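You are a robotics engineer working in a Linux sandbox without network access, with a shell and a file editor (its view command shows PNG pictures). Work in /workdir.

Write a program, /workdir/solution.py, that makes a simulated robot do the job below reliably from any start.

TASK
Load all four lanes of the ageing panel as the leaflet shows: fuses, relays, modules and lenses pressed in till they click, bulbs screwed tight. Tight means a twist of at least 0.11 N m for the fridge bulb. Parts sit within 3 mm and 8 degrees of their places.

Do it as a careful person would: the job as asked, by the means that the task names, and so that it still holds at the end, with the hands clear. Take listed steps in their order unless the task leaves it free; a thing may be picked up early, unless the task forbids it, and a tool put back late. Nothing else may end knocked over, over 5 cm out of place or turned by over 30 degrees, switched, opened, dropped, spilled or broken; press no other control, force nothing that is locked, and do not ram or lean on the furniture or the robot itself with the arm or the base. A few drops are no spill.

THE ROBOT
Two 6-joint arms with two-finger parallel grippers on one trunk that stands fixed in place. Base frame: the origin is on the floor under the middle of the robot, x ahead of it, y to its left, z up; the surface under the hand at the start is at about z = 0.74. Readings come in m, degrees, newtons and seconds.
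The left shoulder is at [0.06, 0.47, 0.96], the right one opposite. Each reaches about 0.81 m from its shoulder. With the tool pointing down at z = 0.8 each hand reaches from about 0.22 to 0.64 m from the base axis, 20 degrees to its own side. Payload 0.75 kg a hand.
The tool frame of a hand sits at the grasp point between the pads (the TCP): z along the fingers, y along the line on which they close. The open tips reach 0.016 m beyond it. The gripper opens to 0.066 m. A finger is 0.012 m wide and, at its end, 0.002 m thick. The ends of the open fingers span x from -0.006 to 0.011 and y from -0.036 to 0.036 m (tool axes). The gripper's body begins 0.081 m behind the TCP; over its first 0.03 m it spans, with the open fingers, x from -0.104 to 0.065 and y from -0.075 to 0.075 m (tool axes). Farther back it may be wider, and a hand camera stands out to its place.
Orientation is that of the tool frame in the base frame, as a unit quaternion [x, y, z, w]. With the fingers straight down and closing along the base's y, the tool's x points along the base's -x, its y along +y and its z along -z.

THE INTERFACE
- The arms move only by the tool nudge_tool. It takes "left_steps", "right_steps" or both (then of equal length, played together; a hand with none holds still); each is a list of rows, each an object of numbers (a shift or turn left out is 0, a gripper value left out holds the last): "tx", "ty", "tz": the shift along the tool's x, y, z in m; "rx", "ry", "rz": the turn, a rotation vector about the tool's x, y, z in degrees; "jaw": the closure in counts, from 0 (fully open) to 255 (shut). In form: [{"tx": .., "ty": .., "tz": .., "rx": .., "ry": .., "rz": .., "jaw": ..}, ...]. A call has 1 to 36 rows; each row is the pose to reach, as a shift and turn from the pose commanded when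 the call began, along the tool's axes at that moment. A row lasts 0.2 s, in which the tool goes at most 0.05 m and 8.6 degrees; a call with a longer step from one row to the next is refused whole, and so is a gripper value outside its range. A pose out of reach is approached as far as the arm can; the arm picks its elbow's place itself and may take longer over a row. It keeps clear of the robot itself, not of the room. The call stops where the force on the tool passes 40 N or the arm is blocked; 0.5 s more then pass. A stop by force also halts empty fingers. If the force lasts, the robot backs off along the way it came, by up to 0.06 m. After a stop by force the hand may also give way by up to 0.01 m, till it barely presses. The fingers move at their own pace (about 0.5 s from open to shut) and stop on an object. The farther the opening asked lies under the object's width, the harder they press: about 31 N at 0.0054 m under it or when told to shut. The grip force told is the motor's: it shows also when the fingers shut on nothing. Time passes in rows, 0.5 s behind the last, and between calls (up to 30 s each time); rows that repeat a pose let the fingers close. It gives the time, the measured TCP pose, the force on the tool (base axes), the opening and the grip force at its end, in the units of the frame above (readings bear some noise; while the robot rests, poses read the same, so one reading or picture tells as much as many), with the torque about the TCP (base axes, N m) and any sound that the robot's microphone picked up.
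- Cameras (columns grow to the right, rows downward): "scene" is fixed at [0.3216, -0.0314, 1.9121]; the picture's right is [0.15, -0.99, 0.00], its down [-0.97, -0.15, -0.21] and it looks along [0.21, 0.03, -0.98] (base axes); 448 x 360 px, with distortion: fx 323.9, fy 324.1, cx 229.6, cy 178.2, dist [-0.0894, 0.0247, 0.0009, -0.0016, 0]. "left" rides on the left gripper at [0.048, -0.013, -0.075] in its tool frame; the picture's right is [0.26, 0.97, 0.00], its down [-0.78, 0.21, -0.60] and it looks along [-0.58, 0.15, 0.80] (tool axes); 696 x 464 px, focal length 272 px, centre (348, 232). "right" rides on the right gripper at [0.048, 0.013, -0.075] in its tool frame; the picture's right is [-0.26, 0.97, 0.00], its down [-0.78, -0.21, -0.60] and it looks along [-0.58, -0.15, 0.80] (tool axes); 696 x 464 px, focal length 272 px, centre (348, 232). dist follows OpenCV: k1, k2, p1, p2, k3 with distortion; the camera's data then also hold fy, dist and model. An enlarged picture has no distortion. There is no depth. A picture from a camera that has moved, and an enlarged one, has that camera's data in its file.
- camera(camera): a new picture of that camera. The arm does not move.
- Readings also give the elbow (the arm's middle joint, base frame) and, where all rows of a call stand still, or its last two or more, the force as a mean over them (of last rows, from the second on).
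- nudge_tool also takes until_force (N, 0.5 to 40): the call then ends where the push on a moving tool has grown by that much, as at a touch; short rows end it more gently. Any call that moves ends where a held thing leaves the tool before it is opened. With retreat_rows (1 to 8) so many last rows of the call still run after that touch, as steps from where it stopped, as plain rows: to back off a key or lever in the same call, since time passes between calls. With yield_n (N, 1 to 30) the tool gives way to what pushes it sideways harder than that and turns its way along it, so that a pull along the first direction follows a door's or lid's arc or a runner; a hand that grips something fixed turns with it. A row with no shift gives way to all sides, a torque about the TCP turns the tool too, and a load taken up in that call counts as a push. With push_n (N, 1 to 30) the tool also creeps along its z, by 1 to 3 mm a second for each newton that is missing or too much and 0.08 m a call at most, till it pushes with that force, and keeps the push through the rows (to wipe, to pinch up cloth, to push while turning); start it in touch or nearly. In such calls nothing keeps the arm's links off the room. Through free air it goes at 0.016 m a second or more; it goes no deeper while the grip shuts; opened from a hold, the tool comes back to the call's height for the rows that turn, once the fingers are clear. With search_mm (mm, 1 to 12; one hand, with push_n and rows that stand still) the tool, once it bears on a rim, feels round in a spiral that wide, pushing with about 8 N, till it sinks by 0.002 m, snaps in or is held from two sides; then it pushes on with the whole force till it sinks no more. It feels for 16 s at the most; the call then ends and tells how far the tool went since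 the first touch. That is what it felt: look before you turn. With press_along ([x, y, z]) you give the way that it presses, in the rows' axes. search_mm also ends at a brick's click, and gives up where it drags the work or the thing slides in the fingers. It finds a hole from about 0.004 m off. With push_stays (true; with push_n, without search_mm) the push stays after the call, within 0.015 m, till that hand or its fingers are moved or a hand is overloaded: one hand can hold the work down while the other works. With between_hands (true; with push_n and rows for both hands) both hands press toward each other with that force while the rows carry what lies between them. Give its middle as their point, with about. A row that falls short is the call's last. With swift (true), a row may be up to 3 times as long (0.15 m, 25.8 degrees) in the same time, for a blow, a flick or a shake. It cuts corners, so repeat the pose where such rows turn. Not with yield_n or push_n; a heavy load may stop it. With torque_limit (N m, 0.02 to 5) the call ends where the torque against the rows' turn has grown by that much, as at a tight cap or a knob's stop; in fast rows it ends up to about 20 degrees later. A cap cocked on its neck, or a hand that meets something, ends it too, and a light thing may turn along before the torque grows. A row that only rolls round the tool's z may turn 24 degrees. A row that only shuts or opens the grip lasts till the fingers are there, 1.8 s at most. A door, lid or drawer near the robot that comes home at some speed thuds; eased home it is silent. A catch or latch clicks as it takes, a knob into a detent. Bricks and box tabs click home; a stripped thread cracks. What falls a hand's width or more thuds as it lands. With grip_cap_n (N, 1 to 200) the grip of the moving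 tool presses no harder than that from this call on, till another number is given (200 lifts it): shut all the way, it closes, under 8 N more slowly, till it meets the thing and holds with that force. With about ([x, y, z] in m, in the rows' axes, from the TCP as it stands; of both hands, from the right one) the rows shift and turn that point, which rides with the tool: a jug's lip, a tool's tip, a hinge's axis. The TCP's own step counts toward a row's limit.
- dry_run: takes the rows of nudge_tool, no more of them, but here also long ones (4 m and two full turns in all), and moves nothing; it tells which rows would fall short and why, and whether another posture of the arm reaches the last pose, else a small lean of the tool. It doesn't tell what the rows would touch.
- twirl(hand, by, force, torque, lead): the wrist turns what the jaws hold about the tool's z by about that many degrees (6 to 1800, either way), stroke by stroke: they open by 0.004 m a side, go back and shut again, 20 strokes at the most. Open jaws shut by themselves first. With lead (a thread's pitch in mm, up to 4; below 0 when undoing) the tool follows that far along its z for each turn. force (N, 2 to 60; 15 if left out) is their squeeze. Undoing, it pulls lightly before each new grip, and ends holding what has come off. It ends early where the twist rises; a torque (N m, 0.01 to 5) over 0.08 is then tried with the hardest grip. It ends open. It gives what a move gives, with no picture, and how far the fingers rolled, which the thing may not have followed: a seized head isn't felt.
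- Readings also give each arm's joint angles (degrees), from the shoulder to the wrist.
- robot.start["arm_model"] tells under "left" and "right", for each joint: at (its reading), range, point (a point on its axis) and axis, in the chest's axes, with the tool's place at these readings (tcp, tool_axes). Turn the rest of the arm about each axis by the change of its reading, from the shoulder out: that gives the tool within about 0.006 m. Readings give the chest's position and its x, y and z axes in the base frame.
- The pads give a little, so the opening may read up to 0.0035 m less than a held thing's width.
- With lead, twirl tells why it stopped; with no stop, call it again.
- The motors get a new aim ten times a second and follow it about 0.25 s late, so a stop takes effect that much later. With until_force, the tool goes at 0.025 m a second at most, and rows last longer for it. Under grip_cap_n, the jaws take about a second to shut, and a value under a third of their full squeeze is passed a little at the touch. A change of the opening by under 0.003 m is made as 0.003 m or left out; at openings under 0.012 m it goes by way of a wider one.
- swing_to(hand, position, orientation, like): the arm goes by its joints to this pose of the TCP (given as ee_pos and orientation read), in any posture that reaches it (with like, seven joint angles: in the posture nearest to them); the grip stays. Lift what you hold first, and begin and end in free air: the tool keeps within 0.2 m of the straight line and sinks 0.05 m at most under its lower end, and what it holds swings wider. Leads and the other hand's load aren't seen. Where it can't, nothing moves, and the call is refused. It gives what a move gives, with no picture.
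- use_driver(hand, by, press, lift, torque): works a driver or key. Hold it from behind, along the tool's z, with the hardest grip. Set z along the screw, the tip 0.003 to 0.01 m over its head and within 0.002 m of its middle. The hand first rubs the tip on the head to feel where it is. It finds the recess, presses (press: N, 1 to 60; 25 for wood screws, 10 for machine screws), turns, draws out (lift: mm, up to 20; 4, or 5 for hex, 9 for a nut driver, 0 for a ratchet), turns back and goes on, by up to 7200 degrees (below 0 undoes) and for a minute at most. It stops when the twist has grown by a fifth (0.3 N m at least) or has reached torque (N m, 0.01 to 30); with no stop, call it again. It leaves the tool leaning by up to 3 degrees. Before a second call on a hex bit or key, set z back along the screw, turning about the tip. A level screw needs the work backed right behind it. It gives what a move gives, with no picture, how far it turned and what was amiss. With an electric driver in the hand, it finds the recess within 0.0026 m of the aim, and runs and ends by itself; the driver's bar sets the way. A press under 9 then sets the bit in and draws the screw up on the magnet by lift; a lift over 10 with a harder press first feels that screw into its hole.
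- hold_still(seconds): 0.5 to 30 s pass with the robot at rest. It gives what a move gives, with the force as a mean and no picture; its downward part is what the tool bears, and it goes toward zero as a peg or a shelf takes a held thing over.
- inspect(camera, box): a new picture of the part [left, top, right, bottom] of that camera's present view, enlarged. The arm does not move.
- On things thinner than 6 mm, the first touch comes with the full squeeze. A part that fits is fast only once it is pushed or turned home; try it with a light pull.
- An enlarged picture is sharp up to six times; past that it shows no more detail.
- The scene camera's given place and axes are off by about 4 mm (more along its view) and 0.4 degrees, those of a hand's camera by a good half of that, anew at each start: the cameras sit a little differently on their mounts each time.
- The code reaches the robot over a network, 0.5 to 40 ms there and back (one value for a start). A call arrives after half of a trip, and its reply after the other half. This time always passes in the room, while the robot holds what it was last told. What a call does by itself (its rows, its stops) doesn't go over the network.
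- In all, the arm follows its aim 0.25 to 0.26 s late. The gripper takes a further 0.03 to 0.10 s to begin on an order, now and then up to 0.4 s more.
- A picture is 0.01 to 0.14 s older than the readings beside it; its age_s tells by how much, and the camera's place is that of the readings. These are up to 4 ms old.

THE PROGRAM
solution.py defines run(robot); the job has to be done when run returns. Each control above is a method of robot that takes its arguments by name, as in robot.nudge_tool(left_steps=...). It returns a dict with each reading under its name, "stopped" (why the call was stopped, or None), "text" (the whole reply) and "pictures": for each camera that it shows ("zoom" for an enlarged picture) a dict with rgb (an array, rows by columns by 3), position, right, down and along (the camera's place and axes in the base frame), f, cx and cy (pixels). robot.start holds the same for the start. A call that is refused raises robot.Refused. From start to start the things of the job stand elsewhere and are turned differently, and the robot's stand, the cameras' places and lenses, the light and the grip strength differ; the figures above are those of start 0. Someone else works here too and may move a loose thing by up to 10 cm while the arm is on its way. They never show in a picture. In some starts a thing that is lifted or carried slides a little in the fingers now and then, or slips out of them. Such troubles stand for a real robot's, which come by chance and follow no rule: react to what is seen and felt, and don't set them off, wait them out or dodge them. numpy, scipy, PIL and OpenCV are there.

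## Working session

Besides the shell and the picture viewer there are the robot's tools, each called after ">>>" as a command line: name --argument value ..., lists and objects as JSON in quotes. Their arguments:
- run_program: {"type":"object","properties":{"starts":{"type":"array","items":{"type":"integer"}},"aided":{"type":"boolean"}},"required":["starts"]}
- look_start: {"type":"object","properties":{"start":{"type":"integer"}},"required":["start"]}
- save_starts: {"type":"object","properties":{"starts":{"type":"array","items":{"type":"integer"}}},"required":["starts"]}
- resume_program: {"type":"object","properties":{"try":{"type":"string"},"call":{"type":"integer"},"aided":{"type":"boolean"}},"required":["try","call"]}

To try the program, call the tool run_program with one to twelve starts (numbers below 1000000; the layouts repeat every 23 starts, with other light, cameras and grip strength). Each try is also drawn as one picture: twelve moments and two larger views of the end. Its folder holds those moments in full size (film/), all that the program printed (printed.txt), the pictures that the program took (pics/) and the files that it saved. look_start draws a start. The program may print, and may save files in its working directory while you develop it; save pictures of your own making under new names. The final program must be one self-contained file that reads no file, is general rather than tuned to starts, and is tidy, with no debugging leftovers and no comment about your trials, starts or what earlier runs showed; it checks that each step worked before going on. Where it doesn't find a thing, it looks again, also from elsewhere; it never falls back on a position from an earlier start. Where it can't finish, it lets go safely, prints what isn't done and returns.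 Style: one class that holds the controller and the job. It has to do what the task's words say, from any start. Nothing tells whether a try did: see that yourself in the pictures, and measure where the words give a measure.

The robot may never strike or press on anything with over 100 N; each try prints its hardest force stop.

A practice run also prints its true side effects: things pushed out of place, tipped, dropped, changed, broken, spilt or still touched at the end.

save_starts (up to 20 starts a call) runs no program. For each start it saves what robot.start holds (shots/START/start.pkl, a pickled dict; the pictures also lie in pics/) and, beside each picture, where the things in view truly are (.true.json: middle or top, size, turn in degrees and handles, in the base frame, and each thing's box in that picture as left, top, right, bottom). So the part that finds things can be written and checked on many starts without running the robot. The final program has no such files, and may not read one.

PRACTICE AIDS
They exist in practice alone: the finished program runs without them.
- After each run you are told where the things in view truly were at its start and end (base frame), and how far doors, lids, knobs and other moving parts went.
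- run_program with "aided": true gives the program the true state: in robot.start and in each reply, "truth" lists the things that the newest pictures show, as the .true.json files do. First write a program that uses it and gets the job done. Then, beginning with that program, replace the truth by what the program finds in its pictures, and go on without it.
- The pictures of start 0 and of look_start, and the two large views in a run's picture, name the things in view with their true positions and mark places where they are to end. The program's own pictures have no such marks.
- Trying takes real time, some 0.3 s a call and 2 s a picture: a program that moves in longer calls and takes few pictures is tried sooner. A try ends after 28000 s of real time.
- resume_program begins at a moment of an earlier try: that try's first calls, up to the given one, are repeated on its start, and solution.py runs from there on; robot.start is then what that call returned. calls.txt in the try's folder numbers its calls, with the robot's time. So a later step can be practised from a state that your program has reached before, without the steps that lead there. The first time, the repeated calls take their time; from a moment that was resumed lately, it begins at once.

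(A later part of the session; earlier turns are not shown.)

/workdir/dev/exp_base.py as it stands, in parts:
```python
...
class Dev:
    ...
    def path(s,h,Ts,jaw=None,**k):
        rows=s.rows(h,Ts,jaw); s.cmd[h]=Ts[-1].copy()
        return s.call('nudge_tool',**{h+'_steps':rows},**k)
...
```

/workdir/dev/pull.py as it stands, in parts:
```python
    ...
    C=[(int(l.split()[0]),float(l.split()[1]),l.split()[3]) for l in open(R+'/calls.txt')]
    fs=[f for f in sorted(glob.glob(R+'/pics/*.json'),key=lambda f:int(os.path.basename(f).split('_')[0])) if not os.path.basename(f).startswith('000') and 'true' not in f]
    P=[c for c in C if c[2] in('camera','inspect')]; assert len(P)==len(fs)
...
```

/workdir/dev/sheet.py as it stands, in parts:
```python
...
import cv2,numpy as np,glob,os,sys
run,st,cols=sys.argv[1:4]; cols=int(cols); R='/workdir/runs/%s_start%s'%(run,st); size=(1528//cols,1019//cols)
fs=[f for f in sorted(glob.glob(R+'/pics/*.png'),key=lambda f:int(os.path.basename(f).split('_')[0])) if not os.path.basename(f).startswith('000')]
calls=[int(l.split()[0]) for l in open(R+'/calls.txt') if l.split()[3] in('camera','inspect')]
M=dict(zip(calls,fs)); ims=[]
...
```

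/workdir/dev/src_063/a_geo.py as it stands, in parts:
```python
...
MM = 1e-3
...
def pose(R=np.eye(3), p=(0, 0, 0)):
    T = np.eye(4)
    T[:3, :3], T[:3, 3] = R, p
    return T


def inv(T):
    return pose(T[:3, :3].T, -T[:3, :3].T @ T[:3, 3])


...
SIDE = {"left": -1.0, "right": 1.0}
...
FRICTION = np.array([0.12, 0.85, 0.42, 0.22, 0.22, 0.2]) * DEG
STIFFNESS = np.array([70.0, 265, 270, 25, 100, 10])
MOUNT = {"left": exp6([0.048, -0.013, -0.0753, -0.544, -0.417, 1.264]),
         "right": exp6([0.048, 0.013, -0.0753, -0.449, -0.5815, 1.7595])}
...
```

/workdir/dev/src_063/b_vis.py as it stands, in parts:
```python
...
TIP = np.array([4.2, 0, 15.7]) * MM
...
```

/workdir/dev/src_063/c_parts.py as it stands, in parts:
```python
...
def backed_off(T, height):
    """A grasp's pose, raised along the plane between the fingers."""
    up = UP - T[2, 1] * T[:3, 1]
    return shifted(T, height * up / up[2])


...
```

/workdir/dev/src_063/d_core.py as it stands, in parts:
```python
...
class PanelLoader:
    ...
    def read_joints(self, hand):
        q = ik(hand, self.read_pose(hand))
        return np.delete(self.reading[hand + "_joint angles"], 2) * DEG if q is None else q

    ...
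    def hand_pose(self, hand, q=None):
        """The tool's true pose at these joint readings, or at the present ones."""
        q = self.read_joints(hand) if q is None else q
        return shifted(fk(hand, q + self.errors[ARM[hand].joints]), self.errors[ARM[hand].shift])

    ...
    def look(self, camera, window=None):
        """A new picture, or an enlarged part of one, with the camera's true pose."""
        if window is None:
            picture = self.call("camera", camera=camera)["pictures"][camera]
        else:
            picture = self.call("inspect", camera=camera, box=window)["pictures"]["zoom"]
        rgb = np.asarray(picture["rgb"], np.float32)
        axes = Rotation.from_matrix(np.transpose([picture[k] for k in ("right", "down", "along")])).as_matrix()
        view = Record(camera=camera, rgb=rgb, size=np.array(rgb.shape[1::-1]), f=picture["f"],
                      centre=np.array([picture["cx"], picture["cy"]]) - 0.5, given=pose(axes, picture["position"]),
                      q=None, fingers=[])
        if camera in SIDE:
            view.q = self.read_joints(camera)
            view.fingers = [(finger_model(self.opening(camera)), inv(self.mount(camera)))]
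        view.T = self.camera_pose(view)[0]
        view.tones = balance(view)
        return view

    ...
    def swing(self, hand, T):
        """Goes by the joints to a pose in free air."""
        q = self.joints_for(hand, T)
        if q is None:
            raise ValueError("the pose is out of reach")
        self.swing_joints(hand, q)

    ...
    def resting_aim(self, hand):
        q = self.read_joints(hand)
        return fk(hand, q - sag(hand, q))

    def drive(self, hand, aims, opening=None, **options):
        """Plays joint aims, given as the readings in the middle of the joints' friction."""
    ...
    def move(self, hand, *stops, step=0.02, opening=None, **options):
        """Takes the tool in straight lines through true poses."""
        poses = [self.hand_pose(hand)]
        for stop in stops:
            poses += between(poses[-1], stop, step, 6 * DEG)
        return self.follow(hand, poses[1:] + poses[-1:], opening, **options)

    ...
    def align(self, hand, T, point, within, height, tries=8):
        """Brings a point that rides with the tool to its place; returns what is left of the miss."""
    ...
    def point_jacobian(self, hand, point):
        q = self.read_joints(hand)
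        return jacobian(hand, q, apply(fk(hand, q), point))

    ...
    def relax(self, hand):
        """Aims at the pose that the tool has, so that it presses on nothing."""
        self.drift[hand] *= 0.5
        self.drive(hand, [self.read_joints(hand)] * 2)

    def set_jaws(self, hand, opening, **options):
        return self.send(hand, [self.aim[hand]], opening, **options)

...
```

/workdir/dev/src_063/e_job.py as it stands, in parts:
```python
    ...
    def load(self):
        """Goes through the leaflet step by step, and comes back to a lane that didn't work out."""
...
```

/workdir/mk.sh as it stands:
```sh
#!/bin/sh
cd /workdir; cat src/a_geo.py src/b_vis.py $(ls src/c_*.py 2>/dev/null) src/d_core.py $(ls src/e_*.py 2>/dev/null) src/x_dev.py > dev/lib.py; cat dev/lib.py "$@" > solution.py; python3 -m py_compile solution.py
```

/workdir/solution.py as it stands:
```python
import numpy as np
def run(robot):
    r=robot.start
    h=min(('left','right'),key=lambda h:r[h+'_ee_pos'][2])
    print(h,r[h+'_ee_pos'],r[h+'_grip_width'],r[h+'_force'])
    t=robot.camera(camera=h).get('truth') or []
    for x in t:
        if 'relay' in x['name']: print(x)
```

```bash
cd /workdir && cat > dev/latch.py <<'EOF'
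"""latch.py run start call mode : builds a test that grips the part as at that call's picture and pulls or presses"""
import sys,glob,os,json,subprocess
run,st,call,mode=sys.argv[1:5]; call=int(call); R='/workdir/runs/%s_start%s'%(run,st)
fs=[f for f in sorted(glob.glob(R+'/pics/*.json'),key=lambda f:int(os.path.basename(f).split('_')[0])) if not os.path.basename(f).startswith('000') and 'true' not in f]
calls=[int(l.split()[0]) for l in open(R+'/calls.txt') if l.split()[3] in('camera','inspect')]
f=fs[calls.index(call)]; j=json.load(open(f)); h=f.split('_')[-1][:-5]
code='''
J0=%r; H=%r; MODE=%r
def go(d):
    h=H; given=pose(Rotation.from_matrix(np.transpose([J0[k] for k in('right','down','along')])).as_matrix(),J0['position'])
    T=given@inv(MOUNT[h])
    def tell(tag):
        r=d.reading; t=d.robot.camera(camera=h).get('truth') or []
        print(tag,np.round(r[h+'_ee_pos'],4),r[h+'_grip_width'],r[h+'_force'],r['stopped'] if 'stopped' in r else '',[l for l in r['text'].split('\\n') if 'heard' in l],[(x['centre'],x['tilt'],x['foot_top_z']) for x in t if 'relay' in x['name'] and np.linalg.norm(np.array(x['centre'])-r[h+'_ee_pos'])<0.045])
    d.aim={a:d.resting_aim(a) for a in SIDE}
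    d.swing(h,d.hand_pose(h))
    over=backed_off(T,0.03)
    d.move(h,over,step=0.006,opening=0.042); d.align(h,over,TIP,1.5*MM,5*MM,tries=4)
    d.move(h,backed_off(T,2*MM),step=0.006); d.align(h,T,TIP,1.2*MM,0.8*MM); tell('open')
    d.set_jaws(h,0,grip_cap_n=200); tell('shut')
    q,J=d.read_joints(h),d.point_jacobian(h,TIP); s=1 if MODE=='pull' else -1
    d.drift[h]*=0
    for f in range(8,44,4):
        aims=[q-s*FRICTION*np.eye(6)[1]+s*J[2]*g/STIFFNESS for g in (f-2,f,f)]
        r=d.drive(h,aims); tell(f)
        if r['stopped'] or 'heard' in r['text']: break
    d.relax(h); tell('relaxed')
''' % ({k:j[k] for k in ('right','down','along','position')},h,mode)
open('/workdir/dev/x_latch.py','w').write(code)
subprocess.run(['./mk.sh','dev/x_latch.py'],cwd='/workdir')
EOF
python3 dev/latch.py 063 4603 327 press
```

```text
(no output)
```

>>> resume_program --try "063_start4603" --call 352 --aided true

```text
start 4603: the program ran to its end; ended at 531 s after 27 calls; force stops 0; side effects: age relay2 is still touched; picture: runs/066_start4603/film.png
truly, at the start (base frame, m): banded fuse middle [0.543, 0.304, 0.753], turned 7.0 degrees; banded fuse middle [0.55, 0.247, 0.753], turned 7.0 degrees; banded fuse middle [0.557, 0.191, 0.753], turned 7.0 degrees; banded fuse middle [0.564, 0.131, 0.753], turned 7.0 degrees; blue relay middle [0.398, 0.282, 0.758], turned -78.0 degrees; black relay middle [0.372, 0.081, 0.758], turned -88.0 degrees; black relay middle [0.468, 0.095, 0.758], turned -92.0 degrees; blue relay middle [0.486, 0.158, 0.758], turned -60.0 degrees; chip module middle [0.506, -0.333, 0.746], turned -73.0 degrees; chip module middle [0.435, -0.415, 0.746], turned -92.0 degrees; chip module middle [0.512, -0.42, 0.746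], turned -66.0 degrees; chip module middle [0.391, -0.471, 0.746], turned -60.0 degrees; clear lens middle [0.596, -0.341, 0.751], turned -86.0 degrees; orange lens middle [0.683, -0.355, 0.751], turned -71.0 degrees; clear lens middle [0.657, -0.43, 0.751], turned -79.0 degrees; orange lens middle [0.576, -0.488, 0.751], turned -61.0 degrees
truly, at the end (base frame, m): banded fuse middle [0.521, 0.006, 0.775], turned -90.0 degrees; banded fuse middle [0.521, -0.065, 0.775], turned -90.0 degrees; banded fuse middle [0.521, -0.136, 0.775], turned -90.0 degrees; banded fuse middle [0.521, -0.206, 0.775], turned -90.0 degrees; blue relay middle [0.398, 0.282, 0.758], turned -78.0 degrees; black relay middle [0.563, -0.135, 0.783], turned -89.0 degrees; black relay middle [0.563, -0.067, 0.784], turned -90.0 degrees; blue relay middle [0.563, -0.204, 0.783], turned -89.0 degrees; chip module middle [0.506, -0.333, 0.746], turned -73.0 degrees; chip module middle [0.435, -0.415, 0.746], turned -92.0 degrees; chip module middle [0.512, -0.42, 0.746], turned -66.0 degrees; chip module middle [0.391, -0.471, 0.746], turned -60.0 degrees; clear lens middle [0.596, -0.341, 0.751], turned -86.0 degrees; orange lens middle [0.683, -0.355, 0.751], turned -71.0 degrees; clear lens middle [0.657, -0.43, 0.751], turned -79.0 degrees; orange lens middle [0.576, -0.488, 0.751], turned -61.0 degrees
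open [ 0.558 -0.076  0.802] 0.0425 [-5.5, -5.5, 1.6] None [] [([0.563, -0.066, 0.783], 5, [0.764, 0.803])]
shut [ 0.558 -0.075  0.803] 0.0279 [-3.9, -2.7, 2.4] None [] [([0.563, -0.066, 0.784], 6, [0.764, 0.803])]
8 [ 0.558 -0.075  0.803] 0.0279 [-4.1, -3.0, 13.8] None [] [([0.563, -0.066, 0.784], 6, [0.764, 0.803])]
12 [ 0.558 -0.075  0.803] 0.0279 [-4.5, -4.2, 17.3] None [] [([0.563, -0.066, 0.784], 6, [0.764, 0.803])]
16 [ 0.558 -0.075  0.803] 0.0279 [0.4, 1.2, 20.3] None [] [([0.563, -0.066, 0.784], 6, [0.764, 0.803])]
20 [ 0.558 -0.075  0.803] 0.0279 [3.7, 3.0, 24.6] None [] [([0.563, -0.067, 0.784], 6, [0.764, 0.803])]
24 [ 0.558 -0.075  0.803] 0.0279 [2.5, -0.5, 27.4] None [] [([0.563, -0.067, 0.784], 6, [0.764, 0.803])]
28 [ 0.558 -0.075  0.802] 0.0279 [7.6, 7.2, 30.5] None [] [([0.563, -0.067, 0.784], 6, [0.764, 0.803])]
32 [ 0.558 -0.075  0.802] 0.0279 [6.9, 4.8, 31.2] None [] [([0.563, -0.067, 0.784], 6, [0.764, 0.803])]
36 [ 0.554 -0.074  0.794] 0.0279 [8.0, 7.3, 31.0] None [] [([0.563, -0.067, 0.784], 6, [0.764, 0.803])]
40 [ 0.554 -0.074  0.794] 0.0279 [12.2, 10.7, 35.3] None [] [([0.563, -0.067, 0.784], 6, [0.764, 0.803])]
relaxed [ 0.554 -0.075  0.795] 0.0275 [6.3, 6.0, -2.6] None [] [([0.563, -0.067, 0.784], 6, [0.764, 0.803])]
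```

```bash
cd /workdir && python3 dev/latch.py 063 4603 327 pull
```

```text
(no output)
```

>>> resume_program --try "063_start4603" --call 352 --aided true

```text
start 4603: the program ran to its end; ended at 531 s after 27 calls; force stops 0; side effects: age relay2 is still touched; picture: runs/067_start4603/film.png
truly, at the start (base frame, m): banded fuse middle [0.543, 0.304, 0.753], turned 7.0 degrees; banded fuse middle [0.55, 0.247, 0.753], turned 7.0 degrees; banded fuse middle [0.557, 0.191, 0.753], turned 7.0 degrees; banded fuse middle [0.564, 0.131, 0.753], turned 7.0 degrees; blue relay middle [0.398, 0.282, 0.758], turned -78.0 degrees; black relay middle [0.372, 0.081, 0.758], turned -88.0 degrees; black relay middle [0.468, 0.095, 0.758], turned -92.0 degrees; blue relay middle [0.486, 0.158, 0.758], turned -60.0 degrees; chip module middle [0.506, -0.333, 0.746], turned -73.0 degrees; chip module middle [0.435, -0.415, 0.746], turned -92.0 degrees; chip module middle [0.512, -0.42, 0.746], turned -66.0 degrees; chip module middle [0.391, -0.471, 0.746], turned -60.0 degrees; clear lens middle [0.596, -0.341, 0.751], turned -86.0 degrees; orange lens middle [0.683, -0.355, 0.751], turned -71.0 degrees; clear lens middle [0.657, -0.43, 0.751], turned -79.0 degrees; orange lens middle [0.576, -0.488, 0.751], turned -61.0 degrees
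truly, at the end (base frame, m): banded fuse middle [0.521, 0.006, 0.775], turned -90.0 degrees; banded fuse middle [0.521, -0.065, 0.775], turned -90.0 degrees; banded fuse middle [0.521, -0.136, 0.775], turned -90.0 degrees; banded fuse middle [0.521, -0.206, 0.775], turned -90.0 degrees; blue relay middle [0.398, 0.282, 0.758], turned -78.0 degrees; black relay middle [0.563, -0.135, 0.783], turned -89.0 degrees; black relay middle [0.564, -0.067, 0.785], turned -90.0 degrees; blue relay middle [0.563, -0.204, 0.783], turned -89.0 degrees; chip module middle [0.506, -0.333, 0.746], turned -73.0 degrees; chip module middle [0.435, -0.415, 0.746], turned -92.0 degrees; chip module middle [0.512, -0.42, 0.746], turned -66.0 degrees; chip module middle [0.391, -0.471, 0.746], turned -60.0 degrees; clear lens middle [0.596, -0.341, 0.751], turned -86.0 degrees; orange lens middle [0.683, -0.355, 0.751], turned -71.0 degrees; clear lens middle [0.657, -0.43, 0.751], turned -79.0 degrees; orange lens middle [0.576, -0.488, 0.751], turned -61.0 degrees
open [ 0.557 -0.076  0.802] 0.0425 [-5.8, -5.9, 1.7] None [] [([0.563, -0.066, 0.783], 5, [0.764, 0.803])]
shut [ 0.557 -0.075  0.803] 0.0279 [-3.4, -2.7, 3.6] None [] [([0.563, -0.066, 0.783], 5, [0.764, 0.803])]
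8 [ 0.558 -0.075  0.803] 0.0279 [-0.8, -0.9, -10.9] None [] [([0.563, -0.066, 0.784], 5, [0.764, 0.803])]
12 [ 0.558 -0.076  0.803] 0.0275 [-2.0, -1.9, -16.0] None [] [([0.563, -0.067, 0.784], 6, [0.764, 0.803])]
16 [ 0.558 -0.076  0.803] 0.0275 [-3.5, -2.8, -19.6] None [] [([0.563, -0.067, 0.784], 6, [0.764, 0.803])]
20 [ 0.558 -0.076  0.804] 0.0272 [1.1, 3.2, -19.1] None [] [([0.563, -0.067, 0.784], 7, [0.764, 0.804])]
24 [ 0.559 -0.077  0.805] 0.0272 [-1.1, 0.8, -23.6] None [] [([0.563, -0.067, 0.784], 7, [0.764, 0.804])]
28 [ 0.559 -0.076  0.804] 0.0272 [-0.3, 1.5, -24.6] None [] [([0.563, -0.067, 0.784], 7, [0.765, 0.804])]
32 [ 0.56  -0.077  0.805] 0.0272 [-1.0, 1.3, -26.0] None [] [([0.564, -0.067, 0.785], 8, [0.765, 0.805])]
36 [ 0.561 -0.076  0.806] 0.0272 [-3.0, -0.9, -29.3] None [] [([0.564, -0.067, 0.785], 8, [0.765, 0.805])]
40 [ 0.561 -0.076  0.805] 0.0272 [1.5, 2.1, 0.9] stopped in row 3 (right hand): the arm was blocked; the commanded pose is now the measured one [] [([0.564, -0.067, 0.785], 9, [0.765, 0.806])]
relaxed [ 0.561 -0.076  0.805] 0.0272 [2.0, 2.8, 1.2] None [] [([0.564, -0.067, 0.785], 9, [0.765, 0.806])]
```

```bash
cd /workdir && python3 dev/latch.py 063 4603 327 pull; sed -i 's/T=given@inv(MOUNT\[h\])/T=shifted(given@inv(MOUNT[h]),np.array([0,-0.0685,0]))/' dev/x_latch.py && ./mk.sh dev/x_latch.py; python3 dev/sheet.py 063 4603 4 296 300 303 308 319 321 327 332 342 352 2>&1 | tail -1; cat dev/sheet.py; sed -n 280,310p runs/063_start4603/calls.txt
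```

```text
"""sheet.py run start cols n n n ... : the pictures of these calls (nearest) -> v/a.png"""
import cv2,numpy as np,glob,os,sys
run,st,cols=sys.argv[1:4]; cols=int(cols); R='/workdir/runs/%s_start%s'%(run,st); size=(1528//cols,1019//cols)
fs=[f for f in sorted(glob.glob(R+'/pics/*.png'),key=lambda f:int(os.path.basename(f).split('_')[0])) if not os.path.basename(f).startswith('000')]
calls=[int(l.split()[0]) for l in open(R+'/calls.txt') if l.split()[3] in('camera','inspect')]
M=dict(zip(calls,fs)); ims=[]
for n in map(int,sys.argv[4:]):
    n=min(M,key=lambda k:abs(k-n-0.1)); im=cv2.resize(cv2.imread(M[n]),size,interpolation=cv2.INTER_AREA); cv2.putText(im,'%s #%d %s'%(st,n,os.path.basename(M[n])[:-4]),(4,16),0,0.5,(0,0,255),2); ims.append(im)
while len(ims)%cols: ims.append(0*ims[0])
cv2.imwrite('/workdir/v/a.png',np.vstack([np.hstack(ims[i:i+cols]) for i in range(0,len(ims),cols)]))
280 425.9 s nudge_tool
281 429.2 s nudge_tool
282 429.2 s camera
283 430.9 s nudge_tool
284 430.9 s camera
285 432.2 s nudge_tool
286 433.1 s nudge_tool
287 434.1 s nudge_tool
288 435.6 s nudge_tool
289 435.6 s camera
290 437.7 s nudge_tool
291 437.7 s camera
292 439.7 s nudge_tool
293 439.8 s camera
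294 441.2 s nudge_tool
295 442.1 s nudge_tool
296 443.7 s nudge_tool
297 443.7 s camera
298 445.1 s nudge_tool
299 446.2 s nudge_tool
300 447.1 s nudge_tool
301 448.7 s nudge_tool
302 450.4 s nudge_tool
303 452.1 s nudge_tool
304 453.9 s nudge_tool
305 455.0 s nudge_tool
306 456.4 s nudge_tool
307 457.3 s nudge_tool
308 457.3 s camera
309 458.6 s nudge_tool
310 460.1 s nudge_tool
```

>>> resume_program --try "063_start4603" --call 352 --aided true

```text
start 4603: the program ran to its end; ended at 535 s after 28 calls; force stops 0; side effects: age relay1 is still touched; picture: runs/068_start4603/film.png
truly, at the start (base frame, m): banded fuse middle [0.543, 0.304, 0.753], turned 7.0 degrees; banded fuse middle [0.55, 0.247, 0.753], turned 7.0 degrees; banded fuse middle [0.557, 0.191, 0.753], turned 7.0 degrees; banded fuse middle [0.564, 0.131, 0.753], turned 7.0 degrees; blue relay middle [0.398, 0.282, 0.758], turned -78.0 degrees; black relay middle [0.372, 0.081, 0.758], turned -88.0 degrees; black relay middle [0.468, 0.095, 0.758], turned -92.0 degrees; blue relay middle [0.486, 0.158, 0.758], turned -60.0 degrees; chip module middle [0.506, -0.333, 0.746], turned -73.0 degrees; chip module middle [0.435, -0.415, 0.746], turned -92.0 degrees; chip module middle [0.512, -0.42, 0.746], turned -66.0 degrees; chip module middle [0.391, -0.471, 0.746], turned -60.0 degrees; clear lens middle [0.596, -0.341, 0.751], turned -86.0 degrees; orange lens middle [0.683, -0.355, 0.751], turned -71.0 degrees; clear lens middle [0.657, -0.43, 0.751], turned -79.0 degrees; orange lens middle [0.576, -0.488, 0.751], turned -61.0 degrees
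truly, at the end (base frame, m): banded fuse middle [0.521, 0.006, 0.775], turned -90.0 degrees; banded fuse middle [0.521, -0.065, 0.775], turned -90.0 degrees; banded fuse middle [0.521, -0.136, 0.775], turned -90.0 degrees; banded fuse middle [0.521, -0.206, 0.775], turned -90.0 degrees; blue relay middle [0.398, 0.282, 0.758], turned -78.0 degrees; black relay middle [0.565, -0.137, 0.785], turned -90.0 degrees; black relay middle [0.563, -0.066, 0.783], turned -90.0 degrees; blue relay middle [0.563, -0.204, 0.783], turned -89.0 degrees; chip module middle [0.506, -0.333, 0.746], turned -73.0 degrees; chip module middle [0.435, -0.415, 0.746], turned -92.0 degrees; chip module middle [0.512, -0.42, 0.746], turned -66.0 degrees; chip module middle [0.391, -0.471, 0.746], turned -60.0 degrees; clear lens middle [0.596, -0.341, 0.751], turned -86.0 degrees; orange lens middle [0.683, -0.355, 0.751], turned -71.0 degrees; clear lens middle [0.657, -0.43, 0.751], turned -79.0 degrees; orange lens middle [0.576, -0.488, 0.751], turned -61.0 degrees
open [ 0.558 -0.145  0.801] 0.0425 [-1.3, -0.3, 1.7] None [] [([0.563, -0.135, 0.783], 2, [0.764, 0.802])]
shut [ 0.558 -0.145  0.801] 0.0289 [-2.8, -1.8, 4.8] None [] [([0.563, -0.136, 0.783], 3, [0.764, 0.802])]
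8 [ 0.559 -0.145  0.802] 0.0282 [-0.1, -0.8, -11.7] None [] [([0.563, -0.136, 0.783], 4, [0.764, 0.802])]
12 [ 0.56  -0.146  0.803] 0.0279 [0.2, 0.0, -15.1] None [] [([0.563, -0.136, 0.783], 5, [0.764, 0.802])]
16 [ 0.56  -0.146  0.803] 0.0275 [-0.1, 1.1, -18.6] None [] [([0.563, -0.136, 0.783], 5, [0.764, 0.803])]
20 [ 0.56  -0.146  0.803] 0.0275 [-2.0, -1.8, -22.3] None [] [([0.563, -0.136, 0.783], 5, [0.764, 0.803])]
24 [ 0.56  -0.146  0.803] 0.0275 [1.2, 1.7, -21.6] None [] [([0.564, -0.137, 0.784], 6, [0.764, 0.803])]
28 [ 0.561 -0.146  0.803] 0.0272 [-3.3, -3.1, -23.7] None [] [([0.564, -0.137, 0.784], 6, [0.764, 0.803])]
32 [ 0.561 -0.147  0.804] 0.0272 [-2.0, -1.1, -26.3] None [] [([0.564, -0.137, 0.784], 7, [0.764, 0.804])]
36 [ 0.562 -0.147  0.804] 0.0272 [-4.6, -2.9, -28.2] None [] [([0.564, -0.137, 0.784], 7, [0.764, 0.804])]
40 [ 0.563 -0.147  0.805] 0.0272 [-4.8, -2.4, -28.4] None [] [([0.565, -0.137, 0.785], 9, [0.764, 0.805])]
relaxed [ 0.563 -0.147  0.805] 0.0272 [6.9, 6.4, -3.2] None [] [([0.565, -0.137, 0.785], 9, [0.764, 0.805])]
```

```bash
cd /workdir && python3 dev/latch.py 063 4604 373 pull
```

```text
(no output)
```

>>> resume_program --try "063_start4604" --call 400 --aided true

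```text
start 4604: the program ran to its end; ended at 605 s after 27 calls; force stops 0; side effects: age relay2 is still touched; picture: runs/069_start4604/film.png
truly, at the start (base frame, m): banded fuse middle [0.567, 0.3, 0.753], turned -10.0 degrees; banded fuse middle [0.557, 0.243, 0.753], turned -10.0 degrees; banded fuse middle [0.548, 0.188, 0.753], turned -10.0 degrees; banded fuse middle [0.538, 0.129, 0.753], turned -10.0 degrees; blue relay middle [0.35, 0.166, 0.758], turned -101.0 degrees; black relay middle [0.416, 0.111, 0.758], turned -119.0 degrees; black relay middle [0.47, 0.097, 0.758], turned -75.0 degrees; blue relay middle [0.428, 0.226, 0.758], turned -121.0 degrees; chip module middle [0.442, -0.306, 0.746], turned -62.0 degrees; chip module middle [0.41, -0.417, 0.746], turned -59.0 degrees; chip module middle [0.521, -0.37, 0.746], turned -77.0 degrees; chip module middle [0.473, -0.553, 0.746], turned -119.0 degrees; clear lens middle [0.603, -0.3, 0.751], turned -74.0 degrees; orange lens middle [0.672, -0.466, 0.751], turned -104.0 degrees; clear lens middle [0.59, -0.382, 0.751], turned -89.0 degrees; orange lens middle [0.462, -0.484, 0.751], turned -79.0 degrees
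truly, at the end (base frame, m): banded fuse middle [0.521, 0.006, 0.775], turned -90.0 degrees; banded fuse middle [0.521, -0.066, 0.775], turned -90.0 degrees; banded fuse middle [0.521, -0.136, 0.775], turned -90.0 degrees; banded fuse middle [0.521, -0.206, 0.775], turned -90.0 degrees; blue relay middle [0.563, -0.205, 0.783], turned 92.0 degrees; black relay middle [0.416, 0.111, 0.758], turned -119.0 degrees; black relay middle [0.565, -0.135, 0.785], turned -90.0 degrees; blue relay middle [0.428, 0.226, 0.758], turned -121.0 degrees; chip module middle [0.442, -0.306, 0.746], turned -62.0 degrees; chip module middle [0.41, -0.417, 0.746], turned -59.0 degrees; chip module middle [0.521, -0.37, 0.746], turned -77.0 degrees; chip module middle [0.473, -0.553, 0.746], turned -119.0 degrees; clear lens middle [0.603, -0.3, 0.751], turned -74.0 degrees; orange lens middle [0.672, -0.466, 0.751], turned -104.0 degrees; clear lens middle [0.59, -0.382, 0.751], turned -89.0 degrees; orange lens middle [0.462, -0.484, 0.751], turned -79.0 degrees
open [ 0.559 -0.142  0.798] 0.0427 [1.4, 0.4, 2.1] None [] [([0.563, -0.135, 0.782], 0, [0.764, 0.8])]
shut [ 0.559 -0.142  0.798] 0.027 [-2.9, -1.5, 1.4] None [] [([0.563, -0.135, 0.782], 0, [0.764, 0.8])]
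8 [ 0.559 -0.142  0.798] 0.027 [1.7, 0.8, -15.6] None [] [([0.563, -0.135, 0.782], 0, [0.764, 0.8])]
12 [ 0.559 -0.142  0.798] 0.027 [2.7, 2.5, -20.3] None [] [([0.563, -0.135, 0.782], 0, [0.764, 0.8])]
16 [ 0.559 -0.142  0.798] 0.027 [4.2, 4.4, -20.5] None [] [([0.563, -0.135, 0.782], 0, [0.764, 0.8])]
20 [ 0.559 -0.142  0.798] 0.027 [3.7, 3.1, -20.5] None [] [([0.563, -0.135, 0.783], 0, [0.764, 0.801])]
24 [ 0.559 -0.141  0.799] 0.027 [2.4, 3.5, -23.0] None [] [([0.563, -0.135, 0.783], 0, [0.765, 0.801])]
28 [ 0.56  -0.141  0.799] 0.027 [3.4, 5.2, -23.3] None [] [([0.563, -0.135, 0.783], 1, [0.765, 0.802])]
32 [ 0.56  -0.141  0.8  ] 0.027 [2.1, 4.7, -24.9] None [] [([0.564, -0.135, 0.784], 3, [0.765, 0.802])]
36 [ 0.561 -0.141  0.8  ] 0.027 [-2.4, 1.8, -27.5] None [] [([0.564, -0.135, 0.784], 3, [0.765, 0.803])]
40 [ 0.561 -0.141  0.801] 0.027 [-4.0, -1.9, -31.9] None [] [([0.564, -0.135, 0.784], 5, [0.765, 0.803])]
relaxed [ 0.562 -0.142  0.801] 0.027 [0.6, -0.9, -1.7] None [] [([0.565, -0.135, 0.785], 6, [0.766, 0.804])]
```

```bash
cd /workdir && python3 dev/latch.py 063 4606 649 pull
```

```text
(no output)
```

>>> resume_program --try "063_start4606" --call 675 --aided true

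```text
start 4606: the program ran to its end; ended at 957 s after 19 calls; force stops 2, the hardest at 40 N; side effects: age relay0 is still touched; picture: runs/070_start4606/film.png
truly, at the start (base frame, m): banded fuse middle [0.547, 0.312, 0.753], turned 11.0 degrees; banded fuse middle [0.558, 0.255, 0.753], turned 11.0 degrees; banded fuse middle [0.569, 0.201, 0.753], turned 11.0 degrees; banded fuse middle [0.581, 0.142, 0.753], turned 11.0 degrees; blue relay middle [0.364, 0.18, 0.758], turned -94.0 degrees; black relay middle [0.386, 0.073, 0.758], turned -98.0 degrees; black relay middle [0.446, 0.171, 0.758], turned -60.0 degrees; blue relay middle [0.441, 0.233, 0.758], turned -121.0 degrees; chip module middle [0.508, -0.328, 0.746], turned -91.0 degrees; chip module middle [0.489, -0.395, 0.746], turned -110.0 degrees; chip module middle [0.377, -0.34, 0.746], turned -93.0 degrees; chip module middle [0.485, -0.501, 0.746], turned -56.0 degrees; clear lens middle [0.643, -0.296, 0.751], turned -94.0 degrees; orange lens middle [0.72, -0.394, 0.751], turned -82.0 degrees; clear lens middle [0.608, -0.39, 0.751], turned -97.0 degrees; orange lens middle [0.635, -0.488, 0.751], turned -116.0 degrees
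truly, at the end (base frame, m): banded fuse middle [0.521, 0.006, 0.775], turned -90.0 degrees; banded fuse middle [0.521, -0.065, 0.775], turned -90.0 degrees; banded fuse middle [0.521, -0.136, 0.775], turned -90.0 degrees; banded fuse middle [0.521, -0.206, 0.775], turned -90.0 degrees; blue relay middle [0.575, 0.008, 0.805], turned -88.0 degrees; black relay middle [0.563, -0.135, 0.782], turned 89.0 degrees; black relay middle [0.563, -0.066, 0.783], turned -91.0 degrees; blue relay middle [0.441, 0.233, 0.758], turned -121.0 degrees; chip module middle [0.508, -0.328, 0.746], turned -91.0 degrees; chip module middle [0.489, -0.395, 0.746], turned -110.0 degrees; chip module middle [0.377, -0.34, 0.746], turned -93.0 degrees; chip module middle [0.485, -0.501, 0.746], turned -56.0 degrees; clear lens middle [0.643, -0.296, 0.751], turned -94.0 degrees; orange lens middle [0.72, -0.394, 0.751], turned -82.0 degrees; clear lens middle [0.608, -0.39, 0.751], turned -97.0 degrees; orange lens middle [0.635, -0.488, 0.751], turned -116.0 degrees
open [0.553 0.004 0.802] 0.0403 [-6.8, -8.8, 2.0] None [] [([0.562, 0.005, 0.783], 5, [0.764, 0.802])]
shut [0.553 0.005 0.803] 0.0273 [0.5, 2.1, 3.4] None [] [([0.562, 0.005, 0.783], 5, [0.764, 0.802])]
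8 [0.552 0.005 0.803] 0.0273 [-2.9, -3.4, -14.9] None [] [([0.562, 0.005, 0.783], 5, [0.764, 0.802])]
12 [0.552 0.005 0.803] 0.0271 [0.6, 1.9, -17.4] None [] [([0.562, 0.005, 0.784], 5, [0.764, 0.803])]
16 [0.553 0.005 0.805] 0.0271 [1.9, 5.1, -21.4] None [] [([0.562, 0.004, 0.785], 3, [0.766, 0.803])]
20 [0.555 0.005 0.807] 0.0271 [6.9, 12.2, -23.2] None [] [([0.564, 0.004, 0.786], 3, [0.767, 0.805])]
24 [0.567 0.009 0.826] 0.0271 [-3.2, -5.8, -0.8] stopped in row 3 (right hand): the force on the tool passed its limit at 40 N (the readings are from after the stop); the commanded pose is now the measured one ['heard: pop'] [([0.575, 0.008, 0.805], 4, [0.786, 0.824])]
relaxed [0.567 0.009 0.826] 0.0271 [-2.6, -5.1, -0.3] None [] [([0.575, 0.008, 0.805], 4, [0.786, 0.824])]
```

```bash
cd /workdir && cp dev/final_063.py solution.py && cmp solution.py dev/final_063.py && python3 -m py_compile solution.py && echo restored; cmp solution.py runs/063_start4611/solution.py && echo "same as the last tried file"; grep -n "open(\|pickle\|truth\|self.note\|imwrite" solution.py | head; sed -n 1,60p solution.py
```

```text
restored
same as the last tried file
"""Loads the four lanes of the ageing panel: fuses, relays, modules, lenses and bulbs."""
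from types import SimpleNamespace as Record

import cv2
import numpy as np
from scipy.spatial import ConvexHull
from scipy.spatial.transform import Rotation

MM = 1e-3
DEG = np.pi / 180
UP = np.array([0.0, 0.0, 1.0])
TABLE_Z = 0.74


# ---------------------------------------------------------------- poses

def rx(a):
    c, s = np.cos(a), np.sin(a)
    return np.array([[1, 0, 0], [0, c, -s], [0, s, c]])


def ry(a):
    c, s = np.cos(a), np.sin(a)
    return np.array([[c, 0, s], [0, 1, 0], [-s, 0, c]])


def rz(a):
    c, s = np.cos(a), np.sin(a)
    return np.array([[c, -s, 0], [s, c, 0], [0, 0, 1]])


def rotm(v):
    return Rotation.from_rotvec(v).as_matrix()


def rotvec(R):
    return Rotation.from_matrix(R).as_rotvec()


def pose(R=np.eye(3), p=(0, 0, 0)):
    T = np.eye(4)
    T[:3, :3], T[:3, 3] = R, p
    return T


def inv(T):
    return pose(T[:3, :3].T, -T[:3, :3].T @ T[:3, 3])


def apply(T, points):
    return np.asarray(points) @ T[:3, :3].T + T[:3, 3]


def shifted(T, shift):
    return pose(T[:3, :3], T[:3, 3] + shift)


def exp6(d):
    return pose(rotm(d[3:]), d[:3])
```

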